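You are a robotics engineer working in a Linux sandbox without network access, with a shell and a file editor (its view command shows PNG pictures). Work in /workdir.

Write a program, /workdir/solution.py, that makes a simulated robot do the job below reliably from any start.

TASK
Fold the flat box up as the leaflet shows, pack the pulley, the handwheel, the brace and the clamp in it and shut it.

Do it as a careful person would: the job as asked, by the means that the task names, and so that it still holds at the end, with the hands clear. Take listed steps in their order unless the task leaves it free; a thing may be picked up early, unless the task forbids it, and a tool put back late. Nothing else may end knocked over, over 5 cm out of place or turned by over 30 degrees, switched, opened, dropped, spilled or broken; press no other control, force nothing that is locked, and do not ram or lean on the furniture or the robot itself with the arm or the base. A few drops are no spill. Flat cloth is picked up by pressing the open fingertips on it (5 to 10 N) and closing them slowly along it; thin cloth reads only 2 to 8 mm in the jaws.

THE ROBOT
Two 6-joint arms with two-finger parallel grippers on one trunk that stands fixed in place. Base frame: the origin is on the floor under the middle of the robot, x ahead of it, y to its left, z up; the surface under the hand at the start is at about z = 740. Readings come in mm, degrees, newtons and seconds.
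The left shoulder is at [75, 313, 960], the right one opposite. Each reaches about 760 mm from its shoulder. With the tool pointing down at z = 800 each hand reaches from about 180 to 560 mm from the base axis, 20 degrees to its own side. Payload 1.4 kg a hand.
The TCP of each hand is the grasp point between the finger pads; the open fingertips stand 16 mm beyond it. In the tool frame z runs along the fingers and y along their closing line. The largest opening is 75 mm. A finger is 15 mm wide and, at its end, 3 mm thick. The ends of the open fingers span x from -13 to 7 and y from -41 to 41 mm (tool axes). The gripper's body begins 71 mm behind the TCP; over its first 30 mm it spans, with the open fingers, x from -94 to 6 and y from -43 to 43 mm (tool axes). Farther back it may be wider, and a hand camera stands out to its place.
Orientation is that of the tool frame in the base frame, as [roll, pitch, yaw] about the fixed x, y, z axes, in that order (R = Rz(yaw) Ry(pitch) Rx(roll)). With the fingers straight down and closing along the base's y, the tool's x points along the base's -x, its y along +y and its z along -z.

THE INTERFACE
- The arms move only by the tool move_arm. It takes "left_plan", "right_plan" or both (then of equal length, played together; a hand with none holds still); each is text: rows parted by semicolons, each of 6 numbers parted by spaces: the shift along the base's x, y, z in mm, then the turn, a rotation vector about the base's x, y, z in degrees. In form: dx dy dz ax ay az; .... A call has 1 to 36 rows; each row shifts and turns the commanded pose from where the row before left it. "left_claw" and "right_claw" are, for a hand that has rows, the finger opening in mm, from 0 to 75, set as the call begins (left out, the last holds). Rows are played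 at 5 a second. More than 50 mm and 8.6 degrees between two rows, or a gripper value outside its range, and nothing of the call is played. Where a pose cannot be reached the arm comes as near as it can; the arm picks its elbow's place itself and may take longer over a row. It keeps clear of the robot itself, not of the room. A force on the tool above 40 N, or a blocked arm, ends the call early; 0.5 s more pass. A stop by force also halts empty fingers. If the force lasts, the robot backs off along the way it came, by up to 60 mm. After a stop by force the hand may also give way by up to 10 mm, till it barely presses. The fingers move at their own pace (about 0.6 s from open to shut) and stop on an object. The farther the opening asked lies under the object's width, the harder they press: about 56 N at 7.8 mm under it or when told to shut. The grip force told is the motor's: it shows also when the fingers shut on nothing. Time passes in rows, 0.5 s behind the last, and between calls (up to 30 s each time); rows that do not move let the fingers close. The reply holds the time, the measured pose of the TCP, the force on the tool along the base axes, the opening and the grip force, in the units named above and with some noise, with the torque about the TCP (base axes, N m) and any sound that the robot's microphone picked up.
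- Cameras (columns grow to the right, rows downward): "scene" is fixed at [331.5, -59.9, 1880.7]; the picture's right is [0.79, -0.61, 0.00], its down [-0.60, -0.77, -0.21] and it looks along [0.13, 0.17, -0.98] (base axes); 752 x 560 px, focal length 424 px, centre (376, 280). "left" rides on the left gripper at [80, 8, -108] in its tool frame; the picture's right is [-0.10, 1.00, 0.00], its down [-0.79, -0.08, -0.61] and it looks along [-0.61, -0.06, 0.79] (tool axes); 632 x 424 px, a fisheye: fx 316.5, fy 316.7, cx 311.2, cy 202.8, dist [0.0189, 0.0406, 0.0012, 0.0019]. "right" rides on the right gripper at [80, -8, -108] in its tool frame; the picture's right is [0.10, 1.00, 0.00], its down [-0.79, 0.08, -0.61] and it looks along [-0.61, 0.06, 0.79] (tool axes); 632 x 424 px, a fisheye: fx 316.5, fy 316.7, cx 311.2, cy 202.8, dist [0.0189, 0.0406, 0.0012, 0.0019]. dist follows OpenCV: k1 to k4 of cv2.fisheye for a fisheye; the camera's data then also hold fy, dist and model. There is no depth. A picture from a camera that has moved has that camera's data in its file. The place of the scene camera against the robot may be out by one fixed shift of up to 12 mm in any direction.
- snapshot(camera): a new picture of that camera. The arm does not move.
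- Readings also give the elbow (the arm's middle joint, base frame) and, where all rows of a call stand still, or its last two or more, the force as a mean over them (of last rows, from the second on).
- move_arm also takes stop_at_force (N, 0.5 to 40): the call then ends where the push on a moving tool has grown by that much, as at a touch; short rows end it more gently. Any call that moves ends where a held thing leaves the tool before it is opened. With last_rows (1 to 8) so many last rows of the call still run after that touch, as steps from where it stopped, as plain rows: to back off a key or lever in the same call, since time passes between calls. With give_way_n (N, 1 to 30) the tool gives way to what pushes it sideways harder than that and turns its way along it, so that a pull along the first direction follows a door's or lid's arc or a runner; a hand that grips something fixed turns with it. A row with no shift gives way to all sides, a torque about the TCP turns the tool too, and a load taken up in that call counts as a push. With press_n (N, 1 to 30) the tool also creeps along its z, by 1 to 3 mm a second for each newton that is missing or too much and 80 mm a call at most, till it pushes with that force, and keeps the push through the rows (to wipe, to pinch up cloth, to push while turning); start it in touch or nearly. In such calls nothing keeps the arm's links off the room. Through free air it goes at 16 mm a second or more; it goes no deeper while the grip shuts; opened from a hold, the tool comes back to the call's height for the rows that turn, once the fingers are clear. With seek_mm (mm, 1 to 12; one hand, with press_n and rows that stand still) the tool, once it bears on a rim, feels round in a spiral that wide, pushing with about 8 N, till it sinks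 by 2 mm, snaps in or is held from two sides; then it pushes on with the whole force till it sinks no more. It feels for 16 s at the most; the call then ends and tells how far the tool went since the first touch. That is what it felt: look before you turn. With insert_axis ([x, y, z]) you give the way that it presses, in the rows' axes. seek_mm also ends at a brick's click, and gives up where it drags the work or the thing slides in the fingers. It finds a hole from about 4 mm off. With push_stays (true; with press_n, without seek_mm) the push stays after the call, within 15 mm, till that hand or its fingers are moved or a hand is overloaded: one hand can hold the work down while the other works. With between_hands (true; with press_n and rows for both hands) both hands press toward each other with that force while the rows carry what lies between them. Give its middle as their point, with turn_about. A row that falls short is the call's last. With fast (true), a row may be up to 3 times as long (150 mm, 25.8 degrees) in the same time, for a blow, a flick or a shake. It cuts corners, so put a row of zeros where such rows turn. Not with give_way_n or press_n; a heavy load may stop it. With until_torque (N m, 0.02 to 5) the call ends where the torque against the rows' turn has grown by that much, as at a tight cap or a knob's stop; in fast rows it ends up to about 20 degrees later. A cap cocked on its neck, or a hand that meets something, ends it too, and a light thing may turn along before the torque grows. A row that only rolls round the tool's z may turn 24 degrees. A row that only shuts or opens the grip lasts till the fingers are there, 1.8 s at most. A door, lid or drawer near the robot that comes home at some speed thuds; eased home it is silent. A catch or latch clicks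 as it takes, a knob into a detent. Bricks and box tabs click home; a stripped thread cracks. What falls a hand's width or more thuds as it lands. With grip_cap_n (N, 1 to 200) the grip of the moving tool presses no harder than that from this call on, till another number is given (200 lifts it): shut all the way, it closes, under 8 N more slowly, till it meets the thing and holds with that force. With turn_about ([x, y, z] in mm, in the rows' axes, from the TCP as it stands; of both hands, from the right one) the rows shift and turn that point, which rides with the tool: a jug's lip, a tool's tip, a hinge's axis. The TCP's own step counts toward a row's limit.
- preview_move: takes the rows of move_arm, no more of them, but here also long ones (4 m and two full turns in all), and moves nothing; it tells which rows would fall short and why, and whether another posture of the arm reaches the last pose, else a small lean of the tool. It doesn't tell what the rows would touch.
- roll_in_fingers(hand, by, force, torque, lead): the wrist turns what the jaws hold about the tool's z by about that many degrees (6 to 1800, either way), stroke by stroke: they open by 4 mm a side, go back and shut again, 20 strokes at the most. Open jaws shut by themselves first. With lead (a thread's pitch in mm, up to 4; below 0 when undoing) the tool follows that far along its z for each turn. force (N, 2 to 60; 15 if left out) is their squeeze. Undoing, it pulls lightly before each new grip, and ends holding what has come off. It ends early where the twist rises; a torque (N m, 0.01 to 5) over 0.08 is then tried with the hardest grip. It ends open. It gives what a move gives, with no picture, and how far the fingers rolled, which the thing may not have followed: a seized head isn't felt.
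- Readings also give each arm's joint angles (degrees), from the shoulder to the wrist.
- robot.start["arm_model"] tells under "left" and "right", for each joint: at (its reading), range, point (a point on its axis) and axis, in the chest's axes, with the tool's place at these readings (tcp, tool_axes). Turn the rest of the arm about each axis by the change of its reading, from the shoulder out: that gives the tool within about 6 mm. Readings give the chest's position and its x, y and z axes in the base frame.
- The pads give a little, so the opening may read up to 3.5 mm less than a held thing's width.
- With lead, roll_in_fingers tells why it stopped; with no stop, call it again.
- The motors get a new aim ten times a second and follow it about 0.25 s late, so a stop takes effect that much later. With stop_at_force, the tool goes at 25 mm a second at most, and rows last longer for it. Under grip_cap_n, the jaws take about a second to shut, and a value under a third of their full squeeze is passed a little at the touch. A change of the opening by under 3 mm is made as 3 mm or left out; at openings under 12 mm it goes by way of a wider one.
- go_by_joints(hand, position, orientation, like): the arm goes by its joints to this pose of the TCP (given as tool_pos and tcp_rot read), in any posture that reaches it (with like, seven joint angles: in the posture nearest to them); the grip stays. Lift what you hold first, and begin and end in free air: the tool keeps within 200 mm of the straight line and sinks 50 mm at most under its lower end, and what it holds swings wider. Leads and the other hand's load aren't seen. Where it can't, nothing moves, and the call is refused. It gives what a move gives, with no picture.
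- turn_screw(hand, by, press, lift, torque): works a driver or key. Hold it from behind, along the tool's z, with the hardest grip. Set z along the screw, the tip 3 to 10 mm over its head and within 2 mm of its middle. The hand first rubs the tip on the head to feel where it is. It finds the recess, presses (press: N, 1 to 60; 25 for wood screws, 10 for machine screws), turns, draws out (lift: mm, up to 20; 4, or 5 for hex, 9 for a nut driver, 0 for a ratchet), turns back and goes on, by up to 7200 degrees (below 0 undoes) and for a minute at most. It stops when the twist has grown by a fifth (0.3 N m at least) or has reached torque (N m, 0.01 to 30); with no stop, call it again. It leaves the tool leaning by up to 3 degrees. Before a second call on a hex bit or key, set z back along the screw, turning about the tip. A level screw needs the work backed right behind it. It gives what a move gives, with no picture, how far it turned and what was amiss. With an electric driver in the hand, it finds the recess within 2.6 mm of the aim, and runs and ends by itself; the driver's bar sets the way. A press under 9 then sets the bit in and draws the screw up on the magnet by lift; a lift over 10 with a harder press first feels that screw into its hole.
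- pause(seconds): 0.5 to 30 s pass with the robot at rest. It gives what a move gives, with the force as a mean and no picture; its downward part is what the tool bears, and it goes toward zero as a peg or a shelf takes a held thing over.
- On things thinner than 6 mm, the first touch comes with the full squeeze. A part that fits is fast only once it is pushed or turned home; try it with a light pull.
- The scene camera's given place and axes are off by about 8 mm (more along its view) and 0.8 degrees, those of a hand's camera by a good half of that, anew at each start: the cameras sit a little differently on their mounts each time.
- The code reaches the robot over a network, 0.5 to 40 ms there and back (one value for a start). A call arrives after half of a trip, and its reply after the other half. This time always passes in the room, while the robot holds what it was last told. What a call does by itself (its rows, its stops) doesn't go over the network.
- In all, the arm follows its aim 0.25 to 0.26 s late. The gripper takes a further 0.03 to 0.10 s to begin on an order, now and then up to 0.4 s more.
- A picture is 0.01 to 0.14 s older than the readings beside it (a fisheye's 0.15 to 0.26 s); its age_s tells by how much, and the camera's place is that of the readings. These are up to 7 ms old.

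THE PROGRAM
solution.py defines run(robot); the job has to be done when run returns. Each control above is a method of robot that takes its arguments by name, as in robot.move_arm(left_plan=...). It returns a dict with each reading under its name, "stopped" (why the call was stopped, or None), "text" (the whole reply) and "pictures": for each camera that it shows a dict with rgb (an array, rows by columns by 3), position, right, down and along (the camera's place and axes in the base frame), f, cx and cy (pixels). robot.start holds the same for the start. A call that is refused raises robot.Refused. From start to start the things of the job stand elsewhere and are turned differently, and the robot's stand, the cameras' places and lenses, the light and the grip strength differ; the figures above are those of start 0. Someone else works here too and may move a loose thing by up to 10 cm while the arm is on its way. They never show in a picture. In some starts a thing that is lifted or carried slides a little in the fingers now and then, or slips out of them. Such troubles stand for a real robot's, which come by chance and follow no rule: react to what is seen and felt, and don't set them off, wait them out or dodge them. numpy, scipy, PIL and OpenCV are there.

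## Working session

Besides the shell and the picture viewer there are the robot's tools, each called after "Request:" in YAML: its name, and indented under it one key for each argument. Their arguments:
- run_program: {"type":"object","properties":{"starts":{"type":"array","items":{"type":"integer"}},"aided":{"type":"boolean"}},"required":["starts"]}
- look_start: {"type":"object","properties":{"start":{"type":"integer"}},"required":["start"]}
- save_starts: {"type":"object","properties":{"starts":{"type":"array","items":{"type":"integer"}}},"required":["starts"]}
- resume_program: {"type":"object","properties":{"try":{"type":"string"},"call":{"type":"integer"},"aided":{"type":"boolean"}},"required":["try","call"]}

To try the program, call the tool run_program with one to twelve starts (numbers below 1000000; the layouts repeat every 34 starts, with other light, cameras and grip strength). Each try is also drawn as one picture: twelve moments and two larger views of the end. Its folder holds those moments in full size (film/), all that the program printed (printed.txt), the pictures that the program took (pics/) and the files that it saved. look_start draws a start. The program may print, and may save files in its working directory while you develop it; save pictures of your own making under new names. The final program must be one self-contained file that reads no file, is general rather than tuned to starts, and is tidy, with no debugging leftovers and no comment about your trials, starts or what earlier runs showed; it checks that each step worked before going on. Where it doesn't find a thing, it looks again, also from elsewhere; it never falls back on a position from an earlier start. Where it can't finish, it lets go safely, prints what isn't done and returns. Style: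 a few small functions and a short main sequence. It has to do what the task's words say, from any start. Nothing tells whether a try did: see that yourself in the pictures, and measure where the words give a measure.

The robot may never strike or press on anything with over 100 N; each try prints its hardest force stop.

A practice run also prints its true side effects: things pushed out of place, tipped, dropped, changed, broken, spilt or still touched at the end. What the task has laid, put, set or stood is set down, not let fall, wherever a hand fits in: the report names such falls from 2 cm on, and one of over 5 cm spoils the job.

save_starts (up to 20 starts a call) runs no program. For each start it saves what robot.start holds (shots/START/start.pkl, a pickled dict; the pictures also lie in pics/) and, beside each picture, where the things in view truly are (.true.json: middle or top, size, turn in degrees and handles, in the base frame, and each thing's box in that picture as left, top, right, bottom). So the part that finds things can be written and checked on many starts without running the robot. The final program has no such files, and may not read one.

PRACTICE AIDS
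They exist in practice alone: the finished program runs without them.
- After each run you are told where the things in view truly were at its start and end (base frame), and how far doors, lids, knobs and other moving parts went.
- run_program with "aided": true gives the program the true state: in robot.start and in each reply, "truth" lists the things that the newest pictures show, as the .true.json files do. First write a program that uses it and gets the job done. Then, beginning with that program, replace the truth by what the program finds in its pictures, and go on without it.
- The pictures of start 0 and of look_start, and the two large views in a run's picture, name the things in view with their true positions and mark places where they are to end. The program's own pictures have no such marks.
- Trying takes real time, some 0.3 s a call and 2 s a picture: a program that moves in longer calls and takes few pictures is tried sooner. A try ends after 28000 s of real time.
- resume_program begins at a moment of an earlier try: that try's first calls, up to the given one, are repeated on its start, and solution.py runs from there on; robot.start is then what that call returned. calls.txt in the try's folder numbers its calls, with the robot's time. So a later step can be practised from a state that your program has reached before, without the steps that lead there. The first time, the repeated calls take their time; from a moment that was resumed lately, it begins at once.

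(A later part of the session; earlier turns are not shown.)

View /workdir/view/o.jpg

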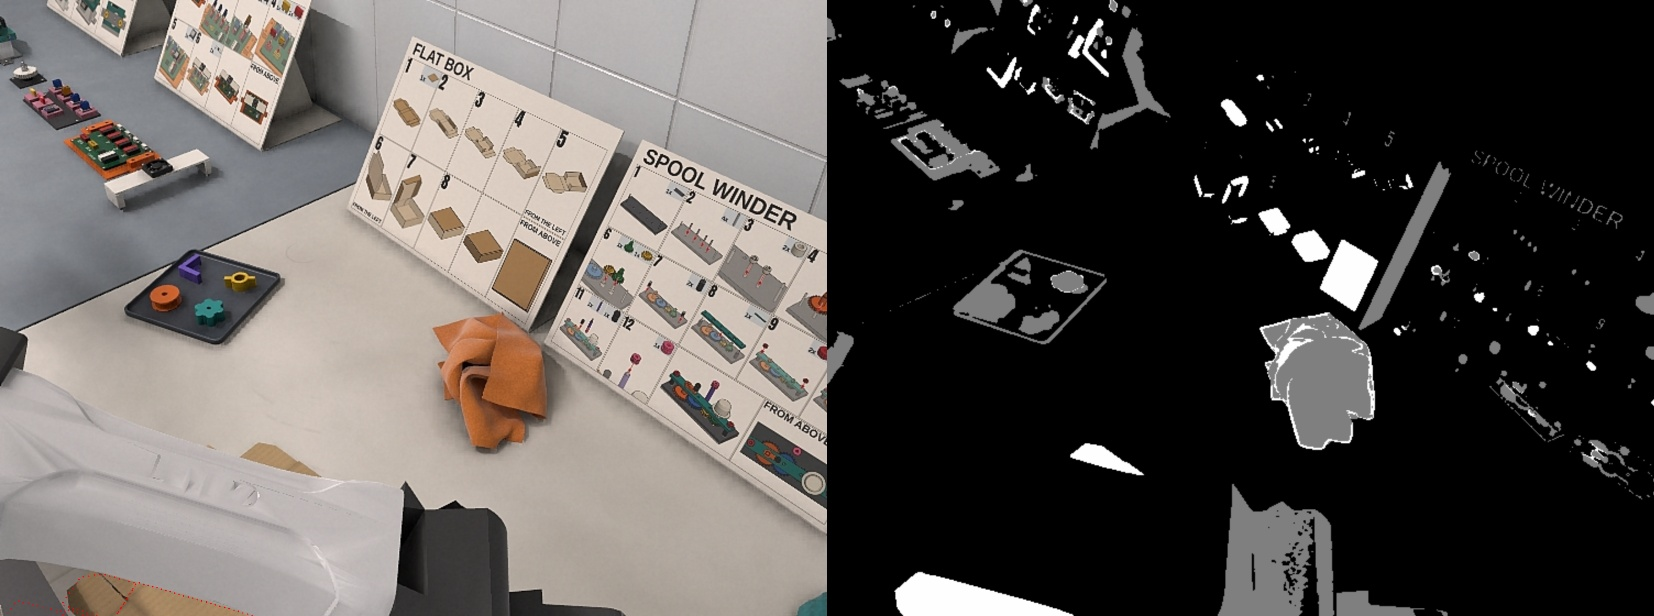

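```bash
cd /workdir; wc -l src/*.py; cat src/a_math.py src/b_box.py src/c_vision.py
```

```text
  117 src/a_math.py
   81 src/b_box.py
  287 src/c_vision.py
  226 src/d_hands.py
   61 src/e_table.py
  203 src/f_survey.py
  137 src/g_crease.py
  186 src/h_walls.py
  171 src/i_lid.py
  147 src/j_pack.py
   80 src/k_main.py
 1696 total
"""Folds the flat box, packs the four parts and shuts it.

Box frame: origin at the middle of the box's floor on the table, +y toward the lid, z up.
Lengths are in mm, angles in degrees, forces in N.
"""
import re
from contextlib import suppress
from itertools import product
from typing import NamedTuple

import cv2
import numpy as np
from scipy.ndimage import map_coordinates
from scipy.spatial.transform import Rotation

X, Y, Z = np.eye(3)
TABLE = 740.0
SIDE = {'left': 1, 'right': -1}
OTHER = {'left': 'right', 'right': 'left'}
DOWN = np.diag([-1.0, 1.0, -1.0])


class Failed(Exception):
    """A step did not give what it should."""


def need(ok, what):
    if not ok:
        raise Failed(what)


# ---------------------------------------------------------------- geometry and arm model

def rot(axis, deg):
    x, y, z = axis
    K = np.array([[0, -z, y], [z, 0, -x], [-y, x, 0]]) / np.sqrt(x * x + y * y + z * z)
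    a = np.radians(deg)
    return np.eye(3) + np.sin(a) * K + (1 - np.cos(a)) * K @ K


def turned(v):
    a = np.linalg.norm(v)
    return rot(v, a) if a > 1e-9 else np.eye(3)


def rotvec(R):
    return np.degrees(Rotation.from_matrix(R).as_rotvec())


def wrap(deg):
    return (deg + 180) % 360 - 180


def upright(yaw):
    """The tool pointing down, its fingers closing along the direction yaw + 90."""
    return rot(Z, yaw) @ DOWN


WRIST_TO_TCP = np.array([44, 0, 166.3])
LOW = np.array([-148, -88, 16, -88, 2, -118])
HIGH = np.array([173, 118, 175, 88, 178, 118])
JOINT_STIFFNESS = np.array([333, 333, 333, 15, 15, 15.0])  # N m per radian


def fk(hand, q, err=np.zeros(8)):
    """TCP pose at joint angles q; err: shift and tilt of the arm's foot, errors of its lengths."""
    m = SIDE[hand]
    R = turned([err[3], err[4], 0]) @ rot(Z, -m * q[0])
    p = np.array([60, 300.0 * m, 919]) + err[:3] + R @ [20, 0, 41]
    R = R @ rot(Y, q[1])
    p = p + R @ [0, 0, 264 + err[5]]
    R = R @ rot(Y, q[2] - 90)
    p = p + R @ [245 + err[6], 0, 60]
    R = R @ rot(Y, q[3] - 90)
    p = p + R @ [0, 0, -74 - err[7]]
    R = R @ rot(X, m * (q[4] - 90)) @ rot(Z, m * q[5]) @ DOWN
    return p + R @ WRIST_TO_TCP, R


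def ik(hand, p, R):
    """Joint angles for a TCP pose, and the margin to the nearest limit (below 0: out of reach)."""
    m = SIDE[hand]
    w = p - R @ WRIST_TO_TCP - [60, 300 * m, 960]
    a = np.arctan2(w[1], w[0])
    L = rot(Z, -np.degrees(a)) @ R
    lean, tilt = np.arcsin(np.clip(L[1, 2], -1, 1)), np.arctan2(L[0, 2], -L[2, 2])
    r, z = np.hypot(w[0], w[1]) - 20 - 74 * np.sin(tilt), w[2] + 74 * np.cos(tilt)
    upper, fore, span = 264.0, np.hypot(245, 60), np.hypot(r, z)
    c = (span ** 2 - upper ** 2 - fore ** 2) / (2 * upper * fore)
    elbow = np.arccos(np.clip(c, -1, 1))
    q2 = np.arctan2(r, z) - np.arctan2(fore * np.sin(elbow), upper + fore * np.cos(elbow))
    q3 = elbow + np.arctan2(60, 245)
    B = (rot(Y, -np.degrees(tilt)) @ rot(X, np.degrees(lean)) @ DOWN).T @ L
    q = np.degrees([-m * a, q2, q3, np.pi - tilt - q2 - q3, np.pi / 2 + m * lean,
                    -m * np.arctan2(B[1, 0], B[0, 0])])
    return q, min(np.min(q - LOW), np.min(HIGH - q), upper + fore - span)


BULK = np.array([(0, 0, 16), (-47, 0, -25), (98, 0, -105), *product((-94, 6), (-43, 43), (-66, -100))])  # of a gripper
TRUNK_FRONT, TRUNK_TOP = 166.0, 862.0


def leeway(hand, p, R):
    """How far a pose is from the arm's limits, and the gripper from the robot's trunk, shoulder and mast."""
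    x, y, z = (p + BULK @ R.T).T
    shoulder = np.maximum(np.hypot(x - 60, y - 300 * SIDE[hand]) - 72, z - 1120)
    return min(ik(hand, p, R)[1], *np.maximum(x - TRUNK_FRONT, z - TRUNK_TOP), *shoulder, *np.hypot(x, y) - 90)


def jacobian(hand, q, point):
    """How a point of the tool moves with each joint, in m per radian."""
    def place(angles):
        p, R = fk(hand, angles)
        return p + R @ point
    here = place(q)
    return np.array([place(q + 0.01 * e) - here for e in np.eye(6)]).T / np.radians(10)


# ---------------------------------------------------------------- the box as hinged panels

def mirrored(points):
    return [(-x, y) for x, y in points[::-1]]


def whole(half):
    return half + mirrored(half)


# name: parent, a point on the hinge, the way the panel lies from it, outline (all on the flat blank)
PANELS = {
    'floor': (None, None, None, whole([(96.5, -84), (96.5, 84)])),
    'front': ('floor', (0, -84), (0, -1), whole([(97.3, -132.5), (97.3, -84)])),
    'rim': ('front', (0, -132.5), (0, -1), whole([(94, -139), (94, -132.5)])),
    'inner': ('rim', (0, -139), (0, -1), whole([(37, -186), (38, -189), (68, -189), (69, -186), (91, -186), (94, -139)])),
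    'back': ('floor', (0, 84), (0, 1), whole([(96.6, 84), (96.6, 132)])),
    'lid': ('back', (0, 132), (0, 1), whole([(93.5, 132), (93.5, 290)])),
    'flap': ('lid', (0, 290), (0, 1), whole([(87, 290), (75, 329.2)])),
}
for s, end, flip in ((1, 'near', list), (-1, 'far', mirrored)):
    PANELS.update({
        end + ' side': ('floor', (96.5 * s, 0), (s, 0), flip([(96.5, -81), (144.7, -81), (144.7, 81), (96.5, 81)])),
        end + ' front ear': (end + ' side', (120 * s, -81), (0, -1),
                             flip([(100.2, -81), (100.2, -139.8), (133.2, -139.9), (143, -120), (143, -81)])),
        end + ' back ear': (end + ' side', (120 * s, 81), (0, 1),
                            flip([(100.2, 81), (142.8, 81), (142.7, 118), (133, 136.2), (100.2, 136.2)])),
        end + ' wing': ('lid', (93.5 * s, 200), (s, 0),
                        flip([(93.5, 139), (103, 141), (113, 148), (122, 163), (132, 184), (131.6, 270), (93.5, 284)])),
    })
FOLDS = list(PANELS)[1:]


def rim_samples(outline, gap=5.0):
    """Points along an outline, and the outline's direction at each."""
    points, ways = [], []
    for a, b in zip(np.array(outline, float), np.roll(outline, -1, 0)):
        length = np.linalg.norm(b - a)
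        n = max(1, int(length / gap))
        points += [a + (b - a) * (k + 0.5) / n for k in range(n)]
        ways += [(b - a) / length] * n
    return np.c_[points, np.zeros(len(points))], np.c_[ways, np.zeros(len(ways))]


RIMS = {name: rim_samples(panel[3]) for name, panel in PANELS.items()}
OWNER = np.concatenate([[name] * len(RIMS[name][0]) for name in PANELS])


def carried_by(name):
    return [name] + [c for child, panel in PANELS.items() if panel[0] == name for c in carried_by(child)]


MOVES_WITH = {name: np.isin(OWNER, carried_by(name)) for name in FOLDS}


class Box:
    """The box's place and fold angles; called with a point of the box frame, it gives that in the base frame."""

    def __init__(self, state):
        self.centre, self.yaw = np.array([state[0], state[1], TABLE]), state[2]
        self.R = rot(Z, self.yaw)
        self.fold = dict(zip(FOLDS, state[3:]))
        self.frames, self.hinges = {'floor': (self(0, 0, 1.5), self.R)}, {}
        for name in FOLDS:
            parent, point, way, _ = PANELS[name]
            origin, R = self.frames[parent]
            point, axis = np.array([*point, 0.0]), np.array([way[1], -way[0], 0.0])
            Q = rot(axis, self.fold[name])
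            self.frames[name] = origin + R @ (point - Q @ point), R @ Q
            self.hinges[name] = origin + R @ point, R @ axis

    def __call__(self, x, y, z):
        return self.centre + self.R @ [x, y, z]

    def rims(self):
        """Points on all panels' rims, with the rim's direction and the panel's normal at each."""
        parts = [(origin + RIMS[name][0] @ R.T, RIMS[name][1] @ R.T, np.tile(R[:, 2], (len(RIMS[name][0]), 1)))
                 for name, (origin, R) in self.frames.items()]
        return [np.concatenate(part) for part in zip(*parts)]


# ---------------------------------------------------------------- pictures

MOUNT = {hand: (np.array([79.8, 7.8 * m, -107.7]),
                Rotation.from_matrix([[-0.0974 * m, 0.9952, 0], [-0.787, -0.077 * m, -0.6121],
                                      [-0.6092, -0.0596 * m, 0.7908]]).as_matrix()) for hand, m in SIDE.items()}
FINGERTIP = np.array([5.8, 1.7, 16.0])  # the corner of a fingertip that tops it in the hand camera's picture


class Picture:
    """A picture with its lens, and what in it is card (+1), bare table (-1) or neither (0)."""

    def __init__(self, name, data, white=None):
        self.name, self.data = name, data
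        self.place = np.array(data['position'], float)
        self.axes = Rotation.from_matrix([data['right'], data['down'], data['along']]).as_matrix()
        rgb = data['rgb'].astype(np.float32)
        self.blue = cv2.GaussianBlur(rgb[..., 2], (0, 0), 0.6)
        log = np.log(cv2.GaussianBlur(rgb, (0, 0), 0.9) + 4)
        self.light = np.exp(log.mean(2))
        colour = np.dstack([log[..., 0] - log[..., 2], log[..., 1] - (log[..., 0] + log[..., 2]) / 2])
        if white is None:
            bright = (self.light > np.percentile(self.light, 70)) & (np.abs(colour[..., 0] - 0.09) < 0.22)
            white = np.median(colour[bright], 0)
        self.white, self.colour = white, colour - white
        warm, green = self.colour[..., 0], self.colour[..., 1]
        card = (warm > 0.21) & (warm < 0.75) & (np.abs(green - 0.05) < 0.09) & (self.light > 22)
        self.kind = card.astype(np.float32) - ((warm <= 0.21) & (self.light > 62))
        if name != 'scene':
            self.kind[320:] = 0
            R = self.axes.T @ MOUNT[name][1]
            self.joints = ik(name, self.place - R @ MOUNT[name][0], R)[0]

    def pixels(self, v):
        """Pixels of points given in the camera's frame."""
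        d = self.data
        if 'dist' not in d:
            return v[..., :2] / v[..., 2:] * d['f'] + [d['cx'] - 0.5, d['cy'] - 0.5]
        r = np.hypot(v[..., 0], v[..., 1]) + 1e-9
        a = np.minimum(np.arctan2(r, v[..., 2]), 1.55)
        a = a * (1 + sum(k * a ** (2 * i + 2) for i, k in enumerate(d['dist'])))
        return v[..., :2] * (a / r)[..., None] * [d['f'], d['fy']] + [d['cx'] - 0.5, d['cy'] - 0.5]

    def read(self, image, uv):
        return map_coordinates(image, [uv[..., 1], uv[..., 0]], order=1)

    def drawn(self, outlines):
        """Mask of the panels, given the pixels of their rims."""
        mask = np.zeros(self.kind.shape, np.uint8)
        for uv in outlines:
            for name in PANELS:
                cv2.fillPoly(mask, [np.round(uv[OWNER == name] * 8).astype(np.int32)], 1, shift=3)
        return mask

    def card_edges(self, uv, outward, reach):
        """How far out from each point the nearest edge from card to table lies, and where one was found."""
        steps = np.arange(-reach.max() - 5, reach.max() + 5.5).round()
        kind = self.read(self.kind, uv[:, None] + outward[:, None] * steps[:, None])
        edge = (kind[:, :-7] > 0.5) & (kind[:, 2:-5] > 0.5) & (kind[:, 5:-2] < -0.5) & (kind[:, 7:] < -0.5)
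        middle = steps[:-7] + 3.5
        cost = np.where(edge & (np.abs(middle) <= reach[:, None]), np.abs(middle), np.inf)
        found, rough = np.isfinite(cost.min(1)), middle[cost.argmin(1)]
        fine = rough[:, None] + np.arange(-4, 4.1, 0.5)
        blue = self.read(self.blue, uv[:, None] + outward[:, None] * fine[..., None])
        rise = blue[:, 2:] - blue[:, :-2]
        rows, k = np.arange(len(uv)), rise[:, 1:-1].argmax(1) + 1
        a, b, c = rise[rows, k - 1], rise[rows, k], rise[rows, k + 1]
        shift = fine[rows, k + 1] + 0.25 * np.clip((a - c) / np.minimum(a - 2 * b + c, -1e-6), -2, 2)
        return shift, found & (b > 3)

    def fingertip(self, near):
        """The top of the dark finger that ends near a pixel, or None where its background is dark too."""
        u, v = np.round(near).astype(int) - [30, 28]
        patch = cv2.resize(self.data['rgb'][v:v + 68, u:u + 60].max(2).astype(np.float32), None, fx=4, fy=4)
        patch = cv2.GaussianBlur(patch, (0, 0), 2)
        level = (np.median(patch[:60]) + np.percentile(patch[-40:], 15)) / 2
        for _ in range(2):
            count, labels, stats, _ = cv2.connectedComponentsWithStats((patch < level).astype(np.uint8))
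            if count < 2:
                return None
            finger = labels == 1 + stats[1:, 4].argmax()
            top, widths = finger.any(1).argmax(), finger.sum(1)
            if not (14 < top < 210 and widths[top + 16] < 46 and 52 < widths[top + 60] < 92):
                return None
            middle = np.nonzero(finger[top:top + 8])[1].mean()
            level = (patch[top - 12, int(middle)] + patch[top + 20, int(middle)]) / 2
        return np.array([u + (middle + 0.5) / 4 - 0.5, v + top / 4 - 0.5])


# ---------------------------------------------------------------- what is known of box, cameras and arms

PLACE, ANGLES, SCENE = np.arange(3), np.arange(3, 3 + len(FOLDS)), np.arange(17, 23)
ARM = {'left': np.arange(23, 49), 'right': np.arange(49, 75)}  # joint offsets, foot and lengths, camera mount, play
PLAY = np.array([0.12, 0.1, 0.15, 0.3, 0.3, 0.4])
AGREES = 0.55  # the share of the box's outline that a picture has to bear out


class Belief:
    """One Kalman filter over the box's place and folds and the errors of cameras and arms."""

    def __init__(self):
        arm = np.r_[0.6, 0.8, 1, 2.5, 2, 2.5, 4, 3, 3, 0.25, 0.25, 1.5, 2, 1.5, 4, 4, 6, 0.4, 0.4, 0.4, PLAY]
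        self.x = np.zeros(75)
        self.P = np.diag(np.r_[15, 15, 3, [0.3] * len(FOLDS), 10, 10, 12, 0.8, 0.8, 0.8, arm, arm] ** 2)
        self.joints, self.white, self.made = {}, {}, (None, None)

    @property
    def box(self):
        if not np.array_equal(self.made[0], self.x[:17]):
            self.made = self.x[:17].copy(), Box(self.x[:17])
        return self.made[1]

    def loosen(self, which, spread):
        self.P[which, which] += np.square(spread)

    def expect(self, folds, spread):
        """Take it that these folds now stand at about these angles."""
        for name, angle in folds.items():
            i = ANGLES[FOLDS.index(name)]
            self.P[i], self.P[:, i] = 0, 0
            self.x[i], self.P[i, i] = angle, spread ** 2

    def true_pose(self, hand, q, x=None):
        e = (self.x if x is None else x)[ARM[hand]]
        return fk(hand, q + e[:6] + e[20:], e[6:14])

    def camera(self, pic, x=None):
        """Place and axes of the camera that took a picture."""
        x = self.x if x is None else x
        if pic.name == 'scene':
            return pic.place + x[SCENE[:3]], turned(x[SCENE[3:]]) @ pic.axes
        p, R = self.true_pose(pic.name, pic.joints, x)
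        e, (place, axes) = x[ARM[pic.name][14:20]], MOUNT[pic.name]
        return p + R @ (place + e[:3]), turned(e[3:]) @ axes @ R.T

    def project(self, pic, points):
        place, axes = self.camera(pic)
        return pic.pixels((points - place) @ axes.T)

    def picture(self, name, data):
        pic = Picture(name, data, self.white.get(name))
        self.white[name] = pic.white
        if name != 'scene':
            keep = np.exp(-np.abs(pic.joints - self.joints.get(name, pic.joints)).max() / 25) * 0.95
            play, self.joints[name] = ARM[name][20:], pic.joints
            self.x[play] *= keep
            self.P[play] *= keep
            self.P[:, play] *= keep
            self.loosen(play, PLAY * np.sqrt(1 - keep ** 2))
        return pic

    def outline(self, pic, x):
        """The box's outline in a picture: pixels, outward normals, and how each point moves with the state."""
        box, (place, axes) = Box(x[:17]), self.camera(pic, x)
        points, ways, normals = box.rims()

        def seen(p):
            return pic.pixels((p - place) @ axes.T)
        faces = seen(points + 1.5 * normals), seen(points - 1.5 * normals)
        mask = pic.drawn(faces).astype(np.float32)
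        along = seen(points + 0.5 * ways) - seen(points - 0.5 * ways)
        across = along[:, ::-1] * [1, -1] / (np.linalg.norm(along, axis=1)[:, None] + 1e-9)
        index, outward = np.tile(np.arange(len(points)), 2), np.r_[across, -across]
        upper = (((faces[0] - faces[1])[index] * outward).sum(1) > 0)[:, None]
        uv = np.where(upper, faces[0][index], faces[1][index])
        free = sum(pic.read(mask, uv + k * outward) for k in (2, 4, 7)) < 0.3
        size = (632, 318) if pic.name != 'scene' else pic.kind.shape[::-1]
        free &= (uv > 6).all(1) & (uv < np.subtract(size, 6)).all(1)
        index, outward, uv = index[free], outward[free], uv[free]
        points = points[index] + np.where(upper[free], 1.5, -1.5) * normals[index]
        slope = np.stack([((seen(points + 0.1 * e) - uv) * outward).sum(1) * 10 for e in np.eye(3)], 1)
        H = np.zeros((len(uv), len(x)))
        H[:, :2] = slope[:, :2]
        H[:, 2] = np.radians((np.cross(Z, points - box.centre) * slope).sum(1))
        for i, name in zip(ANGLES, FOLDS):
            point, axis = box.hinges[name]
            H[:, i] = np.radians((np.cross(axis, points - point) * slope).sum(1)) * MOVES_WITH[name][index]
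        for i in SCENE if pic.name == 'scene' else ARM[pic.name]:
            place2, axes2 = self.camera(pic, x + 0.01 * np.eye(len(x))[i])
            H[:, i] = (((points - place2) @ axes2.T @ axes + place - points) * slope).sum(1) * 100
        return uv, outward, H

    def fit(self, pic):
        """Take in a picture's outline of the box if it agrees; gives the share of the outline that does."""
        x, known = self.x, np.linalg.inv(self.P)
        for shrink in (1, 1, 0.6, 0.35, 0.2, 0.1, 0.05, 0, 0):
            uv, outward, H = self.outline(pic, x)
            if len(uv) < 12:
                return 0.0
            reach = np.clip(3 * shrink * np.sqrt(np.einsum('ij,jk,ik->i', H, self.P, H, optimize=True)), 3.5, 70)
            shift, found = pic.card_edges(uv, outward, reach)
            if found.sum() < 12:
                return 0.0
            A, r, scale = H[found], shift[found], np.maximum(reach[found] / 6, 0.6)
            step = np.zeros(len(x))
            for k in range(4):
                weight = 1 / (1 + ((r - A @ step) / (scale * (3 if k == 0 else 1))) ** 2) / (2.5 * scale) ** 2
                information = known + (A.T * weight) @ A
                step = np.linalg.solve(information, A.T @ (weight * r) - known @ (x - self.x))
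            x = x + step
        inside, outside, blue_in, blue_out = (pic.read(layer, uv + k * outward)
                                              for layer in (pic.kind, pic.blue) for k in (-3, 4))
        telling = (inside != 0) & (outside != 0) & ((inside < 0) | (outside > 0) | (blue_out > blue_in + 12))
        good = (np.abs(r - A @ step) < 1.5).sum()
        share = good / max(telling.sum(), good, 22)
        if share > AGREES:
            self.x, self.P = x, np.linalg.inv(information)
        return share

    def fit_fingertips(self, pic, width):
        """Take in where a hand's camera sees its own fingertips; gives how many it saw."""
        mount, count = ARM[pic.name][14:20], 0
        for finger in (1, -1):
            def seen(e):
                tip = (FINGERTIP + width / 2 * Y) * [1, finger, 1]
                return pic.pixels(turned(e[3:]) @ MOUNT[pic.name][1] @ (tip - MOUNT[pic.name][0] - e[:3]))
            e = self.x[mount]
            found = pic.fingertip(seen(e))
            if found is not None:
                H = np.zeros((2, len(self.x)))
                H[:, mount] = np.array([seen(e + 0.01 * k) - seen(e) for k in np.eye(6)]).T * 100
                S, miss = H @ self.P @ H.T + np.eye(2), found - seen(e)
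                if miss @ np.linalg.solve(S, miss) < 20:
                    gain = self.P @ H.T @ np.linalg.inv(S)
                    self.x, self.P, count = self.x + gain @ miss, self.P - gain @ H @ self.P, count + 1
        return count

    def from_above(self, pic, image, height=3.0):
        """A picture's layer laid out on the table: 4 mm cells, rows along x from 0, columns along y from -800."""
        xs, ys = np.meshgrid(np.arange(0, 1000, 4.0), np.arange(-800, 600, 4.0), indexing='ij')
        uv = self.project(pic, np.dstack([xs, ys, np.full_like(xs, TABLE + height)])).astype(np.float32)
        return cv2.remap(image, uv[..., 0], uv[..., 1], cv2.INTER_LINEAR)

    def search(self, pics, turns):
        """Set the box's place to where, among these turns, its shape covers the most card in the pictures."""
        kind = np.clip(sum(self.from_above(pic, pic.kind) for pic in pics), -1, 1)
        kind, best = np.pad(kind, 90), (-np.inf,)
        for yaw in turns:
            box = Box(np.r_[self.x[:2], yaw, self.x[ANGLES]])
            points, eye = box.rims()[0], self.camera(pics[0])[0]
            points = eye + (points - eye) * (eye[2] - TABLE - 3) / (eye[2] - points[:, 2:])
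            shape = np.zeros((181, 181), np.uint8)
            for name in PANELS:
                cv2.fillPoly(shape, [np.round((points - box.centre)[OWNER == name][:, 1::-1] / 4 + 90).astype(np.int32)], 1)
            pattern = 2 * shape.astype(np.float32) - cv2.dilate(shape, np.ones((9, 9), np.uint8))
            _, score, _, (j, i) = cv2.minMaxLoc(cv2.matchTemplate(kind, pattern, cv2.TM_CCORR))
            best = max(best, (score / shape.sum(), 4 * i, 4 * j - 800, yaw))
        self.P[PLACE], self.P[:, PLACE] = 0, 0
        self.x[PLACE] = best[1:]
        self.loosen(PLACE, [20, 20, 3])
        return best[0]

    def search_fold(self, pic, name, angles):
        """Set a fold to the angle, of these, at which the box's shape agrees best with a picture."""
        def score(angle):
            x = self.x[:17].copy()
            x[ANGLES[FOLDS.index(name)]] = angle
            points, _, normals = Box(x).rims()
            mask = pic.drawn([self.project(pic, points + k * normals) for k in (1.5, -1.5)])
            return pic.kind[mask > 0].sum() - 0.5 * abs(angle - self.box.fold[name])
        self.expect({name: max(angles, key=score)}, 6)

    def match(self, pic, folds):
        """Takes in a picture, doubting ever more of what was believed; tells whether it shows the box.

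        folds: the angles that some folds may have come to.
        """
        before, fits = (self.x.copy(), self.P.copy()), []
        any_fold = {name: angle + np.arange(-45, 46, 5) for name, angle in self.box.fold.items()}
        for spread, sought, doubt in ((0.5, folds, 0), (6, folds, 0.04), (None, folds, 0.08), (3, any_fold | folds, 0.2)):
            self.x, self.P = map(np.copy, before)
            if spread:
                self.loosen(PLACE, [spread, spread, spread / 4])
            else:
                self.search([pic], self.box.yaw + np.arange(-40, 41, 2))
            for _ in range(2 if sought else 1):
                for name, angles in sought.items():
                    self.search_fold(pic, name, angles)
                share = self.fit(pic)
            fits.append((share - doubt, self.x, self.P))
            share, x, P = max(fits, key=lambda fit: fit[0])
            if share > (0.8 if spread else AGREES):
                break
        self.x, self.P = (x, P) if share > AGREES else before
        self.told = '%.2f/%s' % (share, spread)  # dev
        return share > AGREES
```

```bash
cd /workdir; cat src/d_hands.py src/e_table.py
```

```text
# ---------------------------------------------------------------- moving and looking

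class Touch(NamedTuple):
    """A fingertip's place, the tool's axes and its push, in the box frame."""
    point: tuple
    R: np.ndarray
    force: tuple = (0, 0, 0)
    finger: float = 0.0  # where that tip is on the closing line
    spill: float = 0.0  # how far from it, along that line, the push acts

    def by(self, shift):
        return self._replace(point=np.add(self.point, shift))

    def pushing(self, *force):
        return self._replace(force=force)


class Plane:
    """Touches in an upright plane through a point of the box frame; the fingers close along its way."""

    def __init__(self, origin, way, flip, lean):
        self.origin, self.way = np.array([*origin, 0.0]), np.array([*way, 0.0])
        self.R = rot(self.way, lean) @ upright(np.degrees(np.arctan2(way[1], way[0])) - 90 * flip)
        self.flip = flip

    def __call__(self, x, z, pitch, finger=0.0, force=(0, 0), spill=0.0):
        """x, finger and the force's first part count along the way; at a positive pitch the tips point that way."""
        return Touch(self.origin + x * self.way + (z - 0.5) * Z, rot(np.cross(self.way, Z), pitch) @ self.R,
                     force[0] * self.way + force[1] * Z, self.flip * finger, self.flip * spill)

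    def tip(self, job, hand, finger):
        place = job.tip(hand, self.flip * finger) - self.origin
        return place @ self.way, place[2]


GIVE = 0.11  # mm per N that the fingers yield unseen by the motors
SLACK = np.array([0.25, 0.3, 0.35, 0.35, 0.35, 0.4])  # how far friction keeps each joint behind its aim


class Job:
    """The robot, the pose last asked of each hand, and what is believed of the box."""

    def __init__(self, robot):
        self.robot, self.now, self.belief = robot, dict(robot.start), Belief()
        self.aim = {hand: self.reading(hand) for hand in SIDE}
        self.parts, self.places, self.edge, self.room, self.clicks = {}, {}, None, np.inf, 0

    @property
    def box(self):
        return self.belief.box

    def reading(self, hand):
        return (np.array(self.now[hand + '_tool_pos'], float),
                Rotation.from_euler('xyz', self.now[hand + '_tcp_rot'], degrees=True).as_matrix())

    def width(self, hand):
        return self.now[hand + '_gripper_width']

    def grip(self, hand):
        return self.now[hand + '_grip_force']

    def push(self, hand):
        return -self.box.R.T @ self.now[hand + '_contact_force']

    def tip(self, hand, finger=0.0):
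        """Where a fingertip is, in the box frame."""
        p, R = self.belief.true_pose(hand, ik(hand, *self.reading(hand))[0])
        return self.box.R.T @ (p + R @ [0, finger, 16] - self.box.centre)

    def command(self, hand, touch):
        """The pose to ask for so that the soft arm ends at a touch."""
        box, finger = self.box, np.array([0, touch.finger, 16])
        force, R = box.R @ touch.force, box.R @ touch.R
        p = box(*touch.point) + GIVE * force - R @ finger
        ask = p, R
        for _ in range(2):
            got = self.belief.true_pose(hand, ik(hand, *ask)[0])
            ask = ask[0] + p - got[0], R @ got[1].T @ ask[1]
        if not force.any():
            return ask
        q = ik(hand, *ask)[0]
        bent = fk(hand, q + np.degrees(jacobian(hand, q, finger + touch.spill * Y).T @ force / JOINT_STIFFNESS))
        return bent[0] + ask[0] - fk(hand, q)[0], bent[1]

    def margin(self, hand, touches):
        return min(leeway(hand, *self.command(hand, touch)) for touch in touches)

    def choose(self, hand, options, touches, enough=6):
        """The first of the options whose touches are well within reach, or else the nearest to that."""
        best = (-np.inf, None)
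        for option in options:
            best = max(best, (self.margin(hand, touches(*option)), option), key=lambda pair: pair[0])
            if best[0] >= enough:
                break
        trace_choice(self, hand, best)  # dev
        return best[1]

    def plane(self, hand, touches):
        """The plane along the box's middle, from front to back, in which a hand best reaches some touches."""
        ways = product((0, 10, 20, 30, 40), [-1]) if hand == 'left' else product((0, 10, -10, 20, -20), (-1, 1))
        options = [((0, 0), (0, 1), flip, lean) for lean, flip in ways]
        return Plane(*self.choose(hand, options, lambda *option: touches(Plane(*option))))

    def play(self, ways, step, turn, hold, **settings):
        """Takes the hands through poses; tells whether they got to the end."""
        rows, leads_to = {hand: [] for hand in ways}, []
        for k in range(max(map(len, ways.values()))):
            legs = {}
            for hand, way in ways.items():
                (p0, R0), (p, R) = self.aim[hand], way[min(k, len(way) - 1)]
                legs[hand], self.aim[hand] = np.r_[p - p0, rotvec(R @ R0.T)], (p, R)
            n = 1 + int(max(max(np.linalg.norm(d[:3]) / step, np.linalg.norm(d[3:]) / turn) for d in legs.values()))
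            leads_to += [k] * n
            for hand, leg in legs.items():
                rows[hand] += [' '.join(f'{v:.3f}' for v in leg / n)] * n
        leads_to += leads_to[-1:] * hold
        for i in range(0, len(leads_to), 36):
            plans = {h + '_plan': '; '.join((rows[h] + ['0 0 0 0 0 0'] * hold)[i:i + 36]) for h in ways}
            self.now.update(self.robot.move_arm(**plans, **settings))
            self.clicks += self.now['text'].count('click')
            trace_move(self, ways)  # dev
            stopped, wanted = self.now['stopped'], dict(self.aim)
            if stopped or 'out of reach' in self.now['text']:
                self.aim.update({h: self.reading(h) for h in (SIDE if stopped else ways)})
                slipped = re.search(r'row (\d+).*left the tool', stopped or '')
                if not slipped:
                    return False
                k = leads_to[min(i + int(slipped[1]), len(leads_to)) - 1]
                return self.play({h: ways.get(h, [])[k:] or [wanted[h]] for h in SIDE}, step, turn, hold, **settings)
        return True

    def move(self, hand, touches, claw=None, cap=200, step=10, turn=8, hold=0, other=None):
        """Takes a hand through touches, and with it the other hand through its own."""
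        ways = {hand: [self.command(hand, touch) for touch in touches]}
        if other:
            ways[OTHER[hand]] = [self.command(OTHER[hand], touch) for touch in other]
        grip = {} if claw is None else {hand + '_claw': float(np.clip(claw, 0, 75)), 'grip_cap_n': cap}
        done = self.play(ways, step, turn, hold, **grip)
        need(not self.now['stopped'], 'a hand has met something')
        return done

    def feel(self, hand, touch):
        """Sets the fingertips down lightly; tells how much higher than a touch they find what is there."""
        for z in (5, 2, -1, -4):
            self.move(hand, [touch.by((z + 3) * Z), touch.by(z * Z).pushing(0, 0, -6)], step=8)
            if self.push(hand)[2] < -8:
                break
        return (self.tip(hand, touch.finger) - 0.06 * self.push(hand) - touch.point)[2]

    def wait(self, seconds):
        self.now.update(self.robot.pause(seconds=seconds))

    def fly(self, hand, pose, claw=None, height=120):
        """Takes a hand up, by its joints across, and down to a pose in free air."""
        def rise(p, R):
            lift = max(TABLE + height - p[2], 0)
            return [np.clip(ik(hand, p + k * lift * Z, R)[0], LOW + 3, HIGH - 3) for k in ((0.5, 1) if lift else (0,))]
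        grip = {} if claw is None else {hand + '_claw': claw, 'grip_cap_n': 200}
        if hand == 'right':
            height = max(height, self.box.rims()[0][:, 2].max() - TABLE + 60)
        for _ in range(2):
            up, down = rise(*self.aim[hand]), rise(*pose)[::-1]
            across = np.linspace(up[-1], down[0], int(np.abs(down[0] - up[-1]).max() / 7) + 2)[1:-1]
            if self.play({hand: [fk(hand, q) for q in (*up, *across, *down)] + [pose]}, 48, 8.4, 1, **grip):
                q = ik(hand, *self.reading(hand))[0]
                self.aim[hand] = fk(hand, q + np.clip(ik(hand, *pose)[0] - q, -SLACK, SLACK))
                return
            need(not self.now['stopped'], f'the {hand} hand has met something')
            if np.linalg.norm(self.aim[hand][0] - pose[0]) < 20:
                return
        raise Failed(f'the {hand} hand does not get through')

    def hover(self, hand, touch, claw=None, height=120):
        self.fly(hand, self.command(hand, touch), claw, height)

    def home(self, hand, height=120):
        place = np.array([250, 500.0 * SIDE[hand], 940])
        if np.linalg.norm(self.aim[hand][0] - place) > 30:
            self.fly(hand, (place, upright(30 * SIDE[hand])), height=height)

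    def picture(self, camera):
        return self.belief.picture(camera, self.robot.snapshot(camera=camera)['pictures'][camera])

    def look(self, camera, folds=None):
        """Brings the belief up to date from a new picture, and gives that."""
        pic = self.picture(camera)
        seen = self.belief.match(pic, folds or {})
        trace_look(self, camera + ' ' + self.belief.told)  # dev
        need(seen, 'the box is not as expected')
        return pic

    def approach(self, hand, touch, claw, height=120):
        """Brings a hand to a touch in free air and makes sure from there where the box is."""
        for _ in range(3):
            self.hover(hand, touch, claw, height)
            before = self.box(*touch.point)
            self.look(hand)
            shift = np.linalg.norm(self.box(*touch.point) - before)
            need(shift < 35, 'the box has been moved')
            if shift < 12:
                return

    def spot(self, place):
        """A place on the table in the box frame."""
        return self.box.R.T @ ([*place, TABLE] - self.box.centre)

    def riding(self, touch, pose):
        """Where a touch on the box comes to when the box is brought to a pose."""
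        R = rot(Z, pose[2] - self.box.yaw)
        return Touch(self.spot(pose[:2]) + R @ touch.point, R @ touch.R)

    def heading(self, hand, spot):
        """The direction from an arm's foot to a spot, in the box frame."""
        x, y = spot - self.spot((60, 300 * SIDE[hand]))[:2]
        return np.degrees(np.arctan2(y, x))

    def view(self, hand, target, ways, height=130, lean=0):
        """A touch from which the hand's camera looks at a spot of the box frame, along one of these directions."""
        outward = rot(Z, self.heading(hand, target)) @ X

        def poses(tilt, way):
            point = [*target, height] - 90 * rot(Z, way) @ X - 2 * tilt * outward
            return [Touch(point, rot(np.cross(outward, Z), tilt) @ rot(outward, lean) @ upright(way))]
        return poses(*self.choose(hand, product((0, 10, -10, 20, 35, 50), ways), poses, 9))[0]


# ---------------------------------------------------------------- what lies on the table

PARTS = {'pulley': (1.27, 0.0), 'handwheel': (-0.86, 0.41), 'brace': (-0.58, -0.46), 'clamp': (1.23, 0.40)}
PART_TOP, TRAY_SIZE = 22.0, 170.0


def cells(points):
    """Columns and rows of base-frame points in a view from above."""
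    return np.round((np.asarray(points)[..., 1::-1] + [800, 0]) / 4).astype(np.int32)


def coloured_like(pic, part):
    """Which pixels of a picture have a part's colour, strong or pale."""
    colour = np.array(PARTS[part]) * [1, 2]
    seen = pic.colour * [1, 2]
    strength = seen @ colour / (colour @ colour)
    off = np.linalg.norm(seen - strength[..., None] * colour, axis=2)
    return ((strength > 0.5) & (off < 0.1 + 0.25 * strength) & (pic.light > 18)).astype(np.float32)


def spots_of(belief, pic, part):
    """Middles of the patches in a picture that have a part's colour and size."""
    mask = (belief.from_above(pic, coloured_like(pic, part), PART_TOP - 4) > 0.4).astype(np.uint8)
    mask = cv2.morphologyEx(mask, cv2.MORPH_CLOSE, np.ones((4, 4), np.uint8), anchor=(1, 1))
    _, _, stats, middles = cv2.connectedComponentsWithStats(mask)
    return [np.array([4 * v, 4 * u - 800]) for (u, v), (_, _, w, h, area) in zip(middles, stats)
            if area > 15 and 6 < max(w, h) < 21]


def parts_in(belief, pic):
    """The places of the four parts if a picture shows them together, else None."""
    groups = np.array(list(product(*(spots_of(belief, pic, part) for part in PARTS))))
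    if len(groups):
        spread = np.linalg.norm(groups - groups.mean(1, keepdims=True), axis=2).max(1)
        if spread.min() < 130:
            return dict(zip(PARTS, groups[spread.argmin()]))
    return None


def front_edge(belief, pic):
    """The x at which the bright table top begins."""
    light = belief.from_above(pic, np.where(pic.kind > 0, 0, pic.light), 0)[:, 75:275]
    with np.errstate(all='ignore'):
        rise = np.where((light[6:] > 62) & (light[:-6] > 5), np.log(light[6:] / light[:-6]), np.nan)[:85]
    steep = np.array([(row > 0.2).sum() / max(np.isfinite(row).sum(), 40) for row in rise])
    return 4.0 * np.nonzero(steep > 0.8 * min(steep.max(), 0.7))[0].max() + 4


def clutter_in(belief, pics, parts):
    """Cells that coloured things, the parts' tray or the robot's stand take up."""
    clutter = 0
    for pic in pics:
        warm, green = pic.colour[..., 0], pic.colour[..., 1]
        odd = ((warm > 0.85) | (warm < -0.4) | (np.abs(green) > 0.25)) & (pic.light > 20)
        clutter = clutter + (belief.from_above(pic, odd.astype(np.float32), 10) > 0.6)
    clutter = cv2.morphologyEx((clutter > 0).astype(np.uint8), cv2.MORPH_OPEN, np.ones((3, 3), np.uint8))
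    middle, _, turn = cv2.minAreaRect(cells(list(parts.values())))
    corners = cv2.boxPoints((middle, (TRAY_SIZE / 4, TRAY_SIZE / 4), turn))
    return cv2.fillPoly(cv2.circle(clutter, (200, 0), 22, 1, -1), [corners.round().astype(np.int32)], 1)
```

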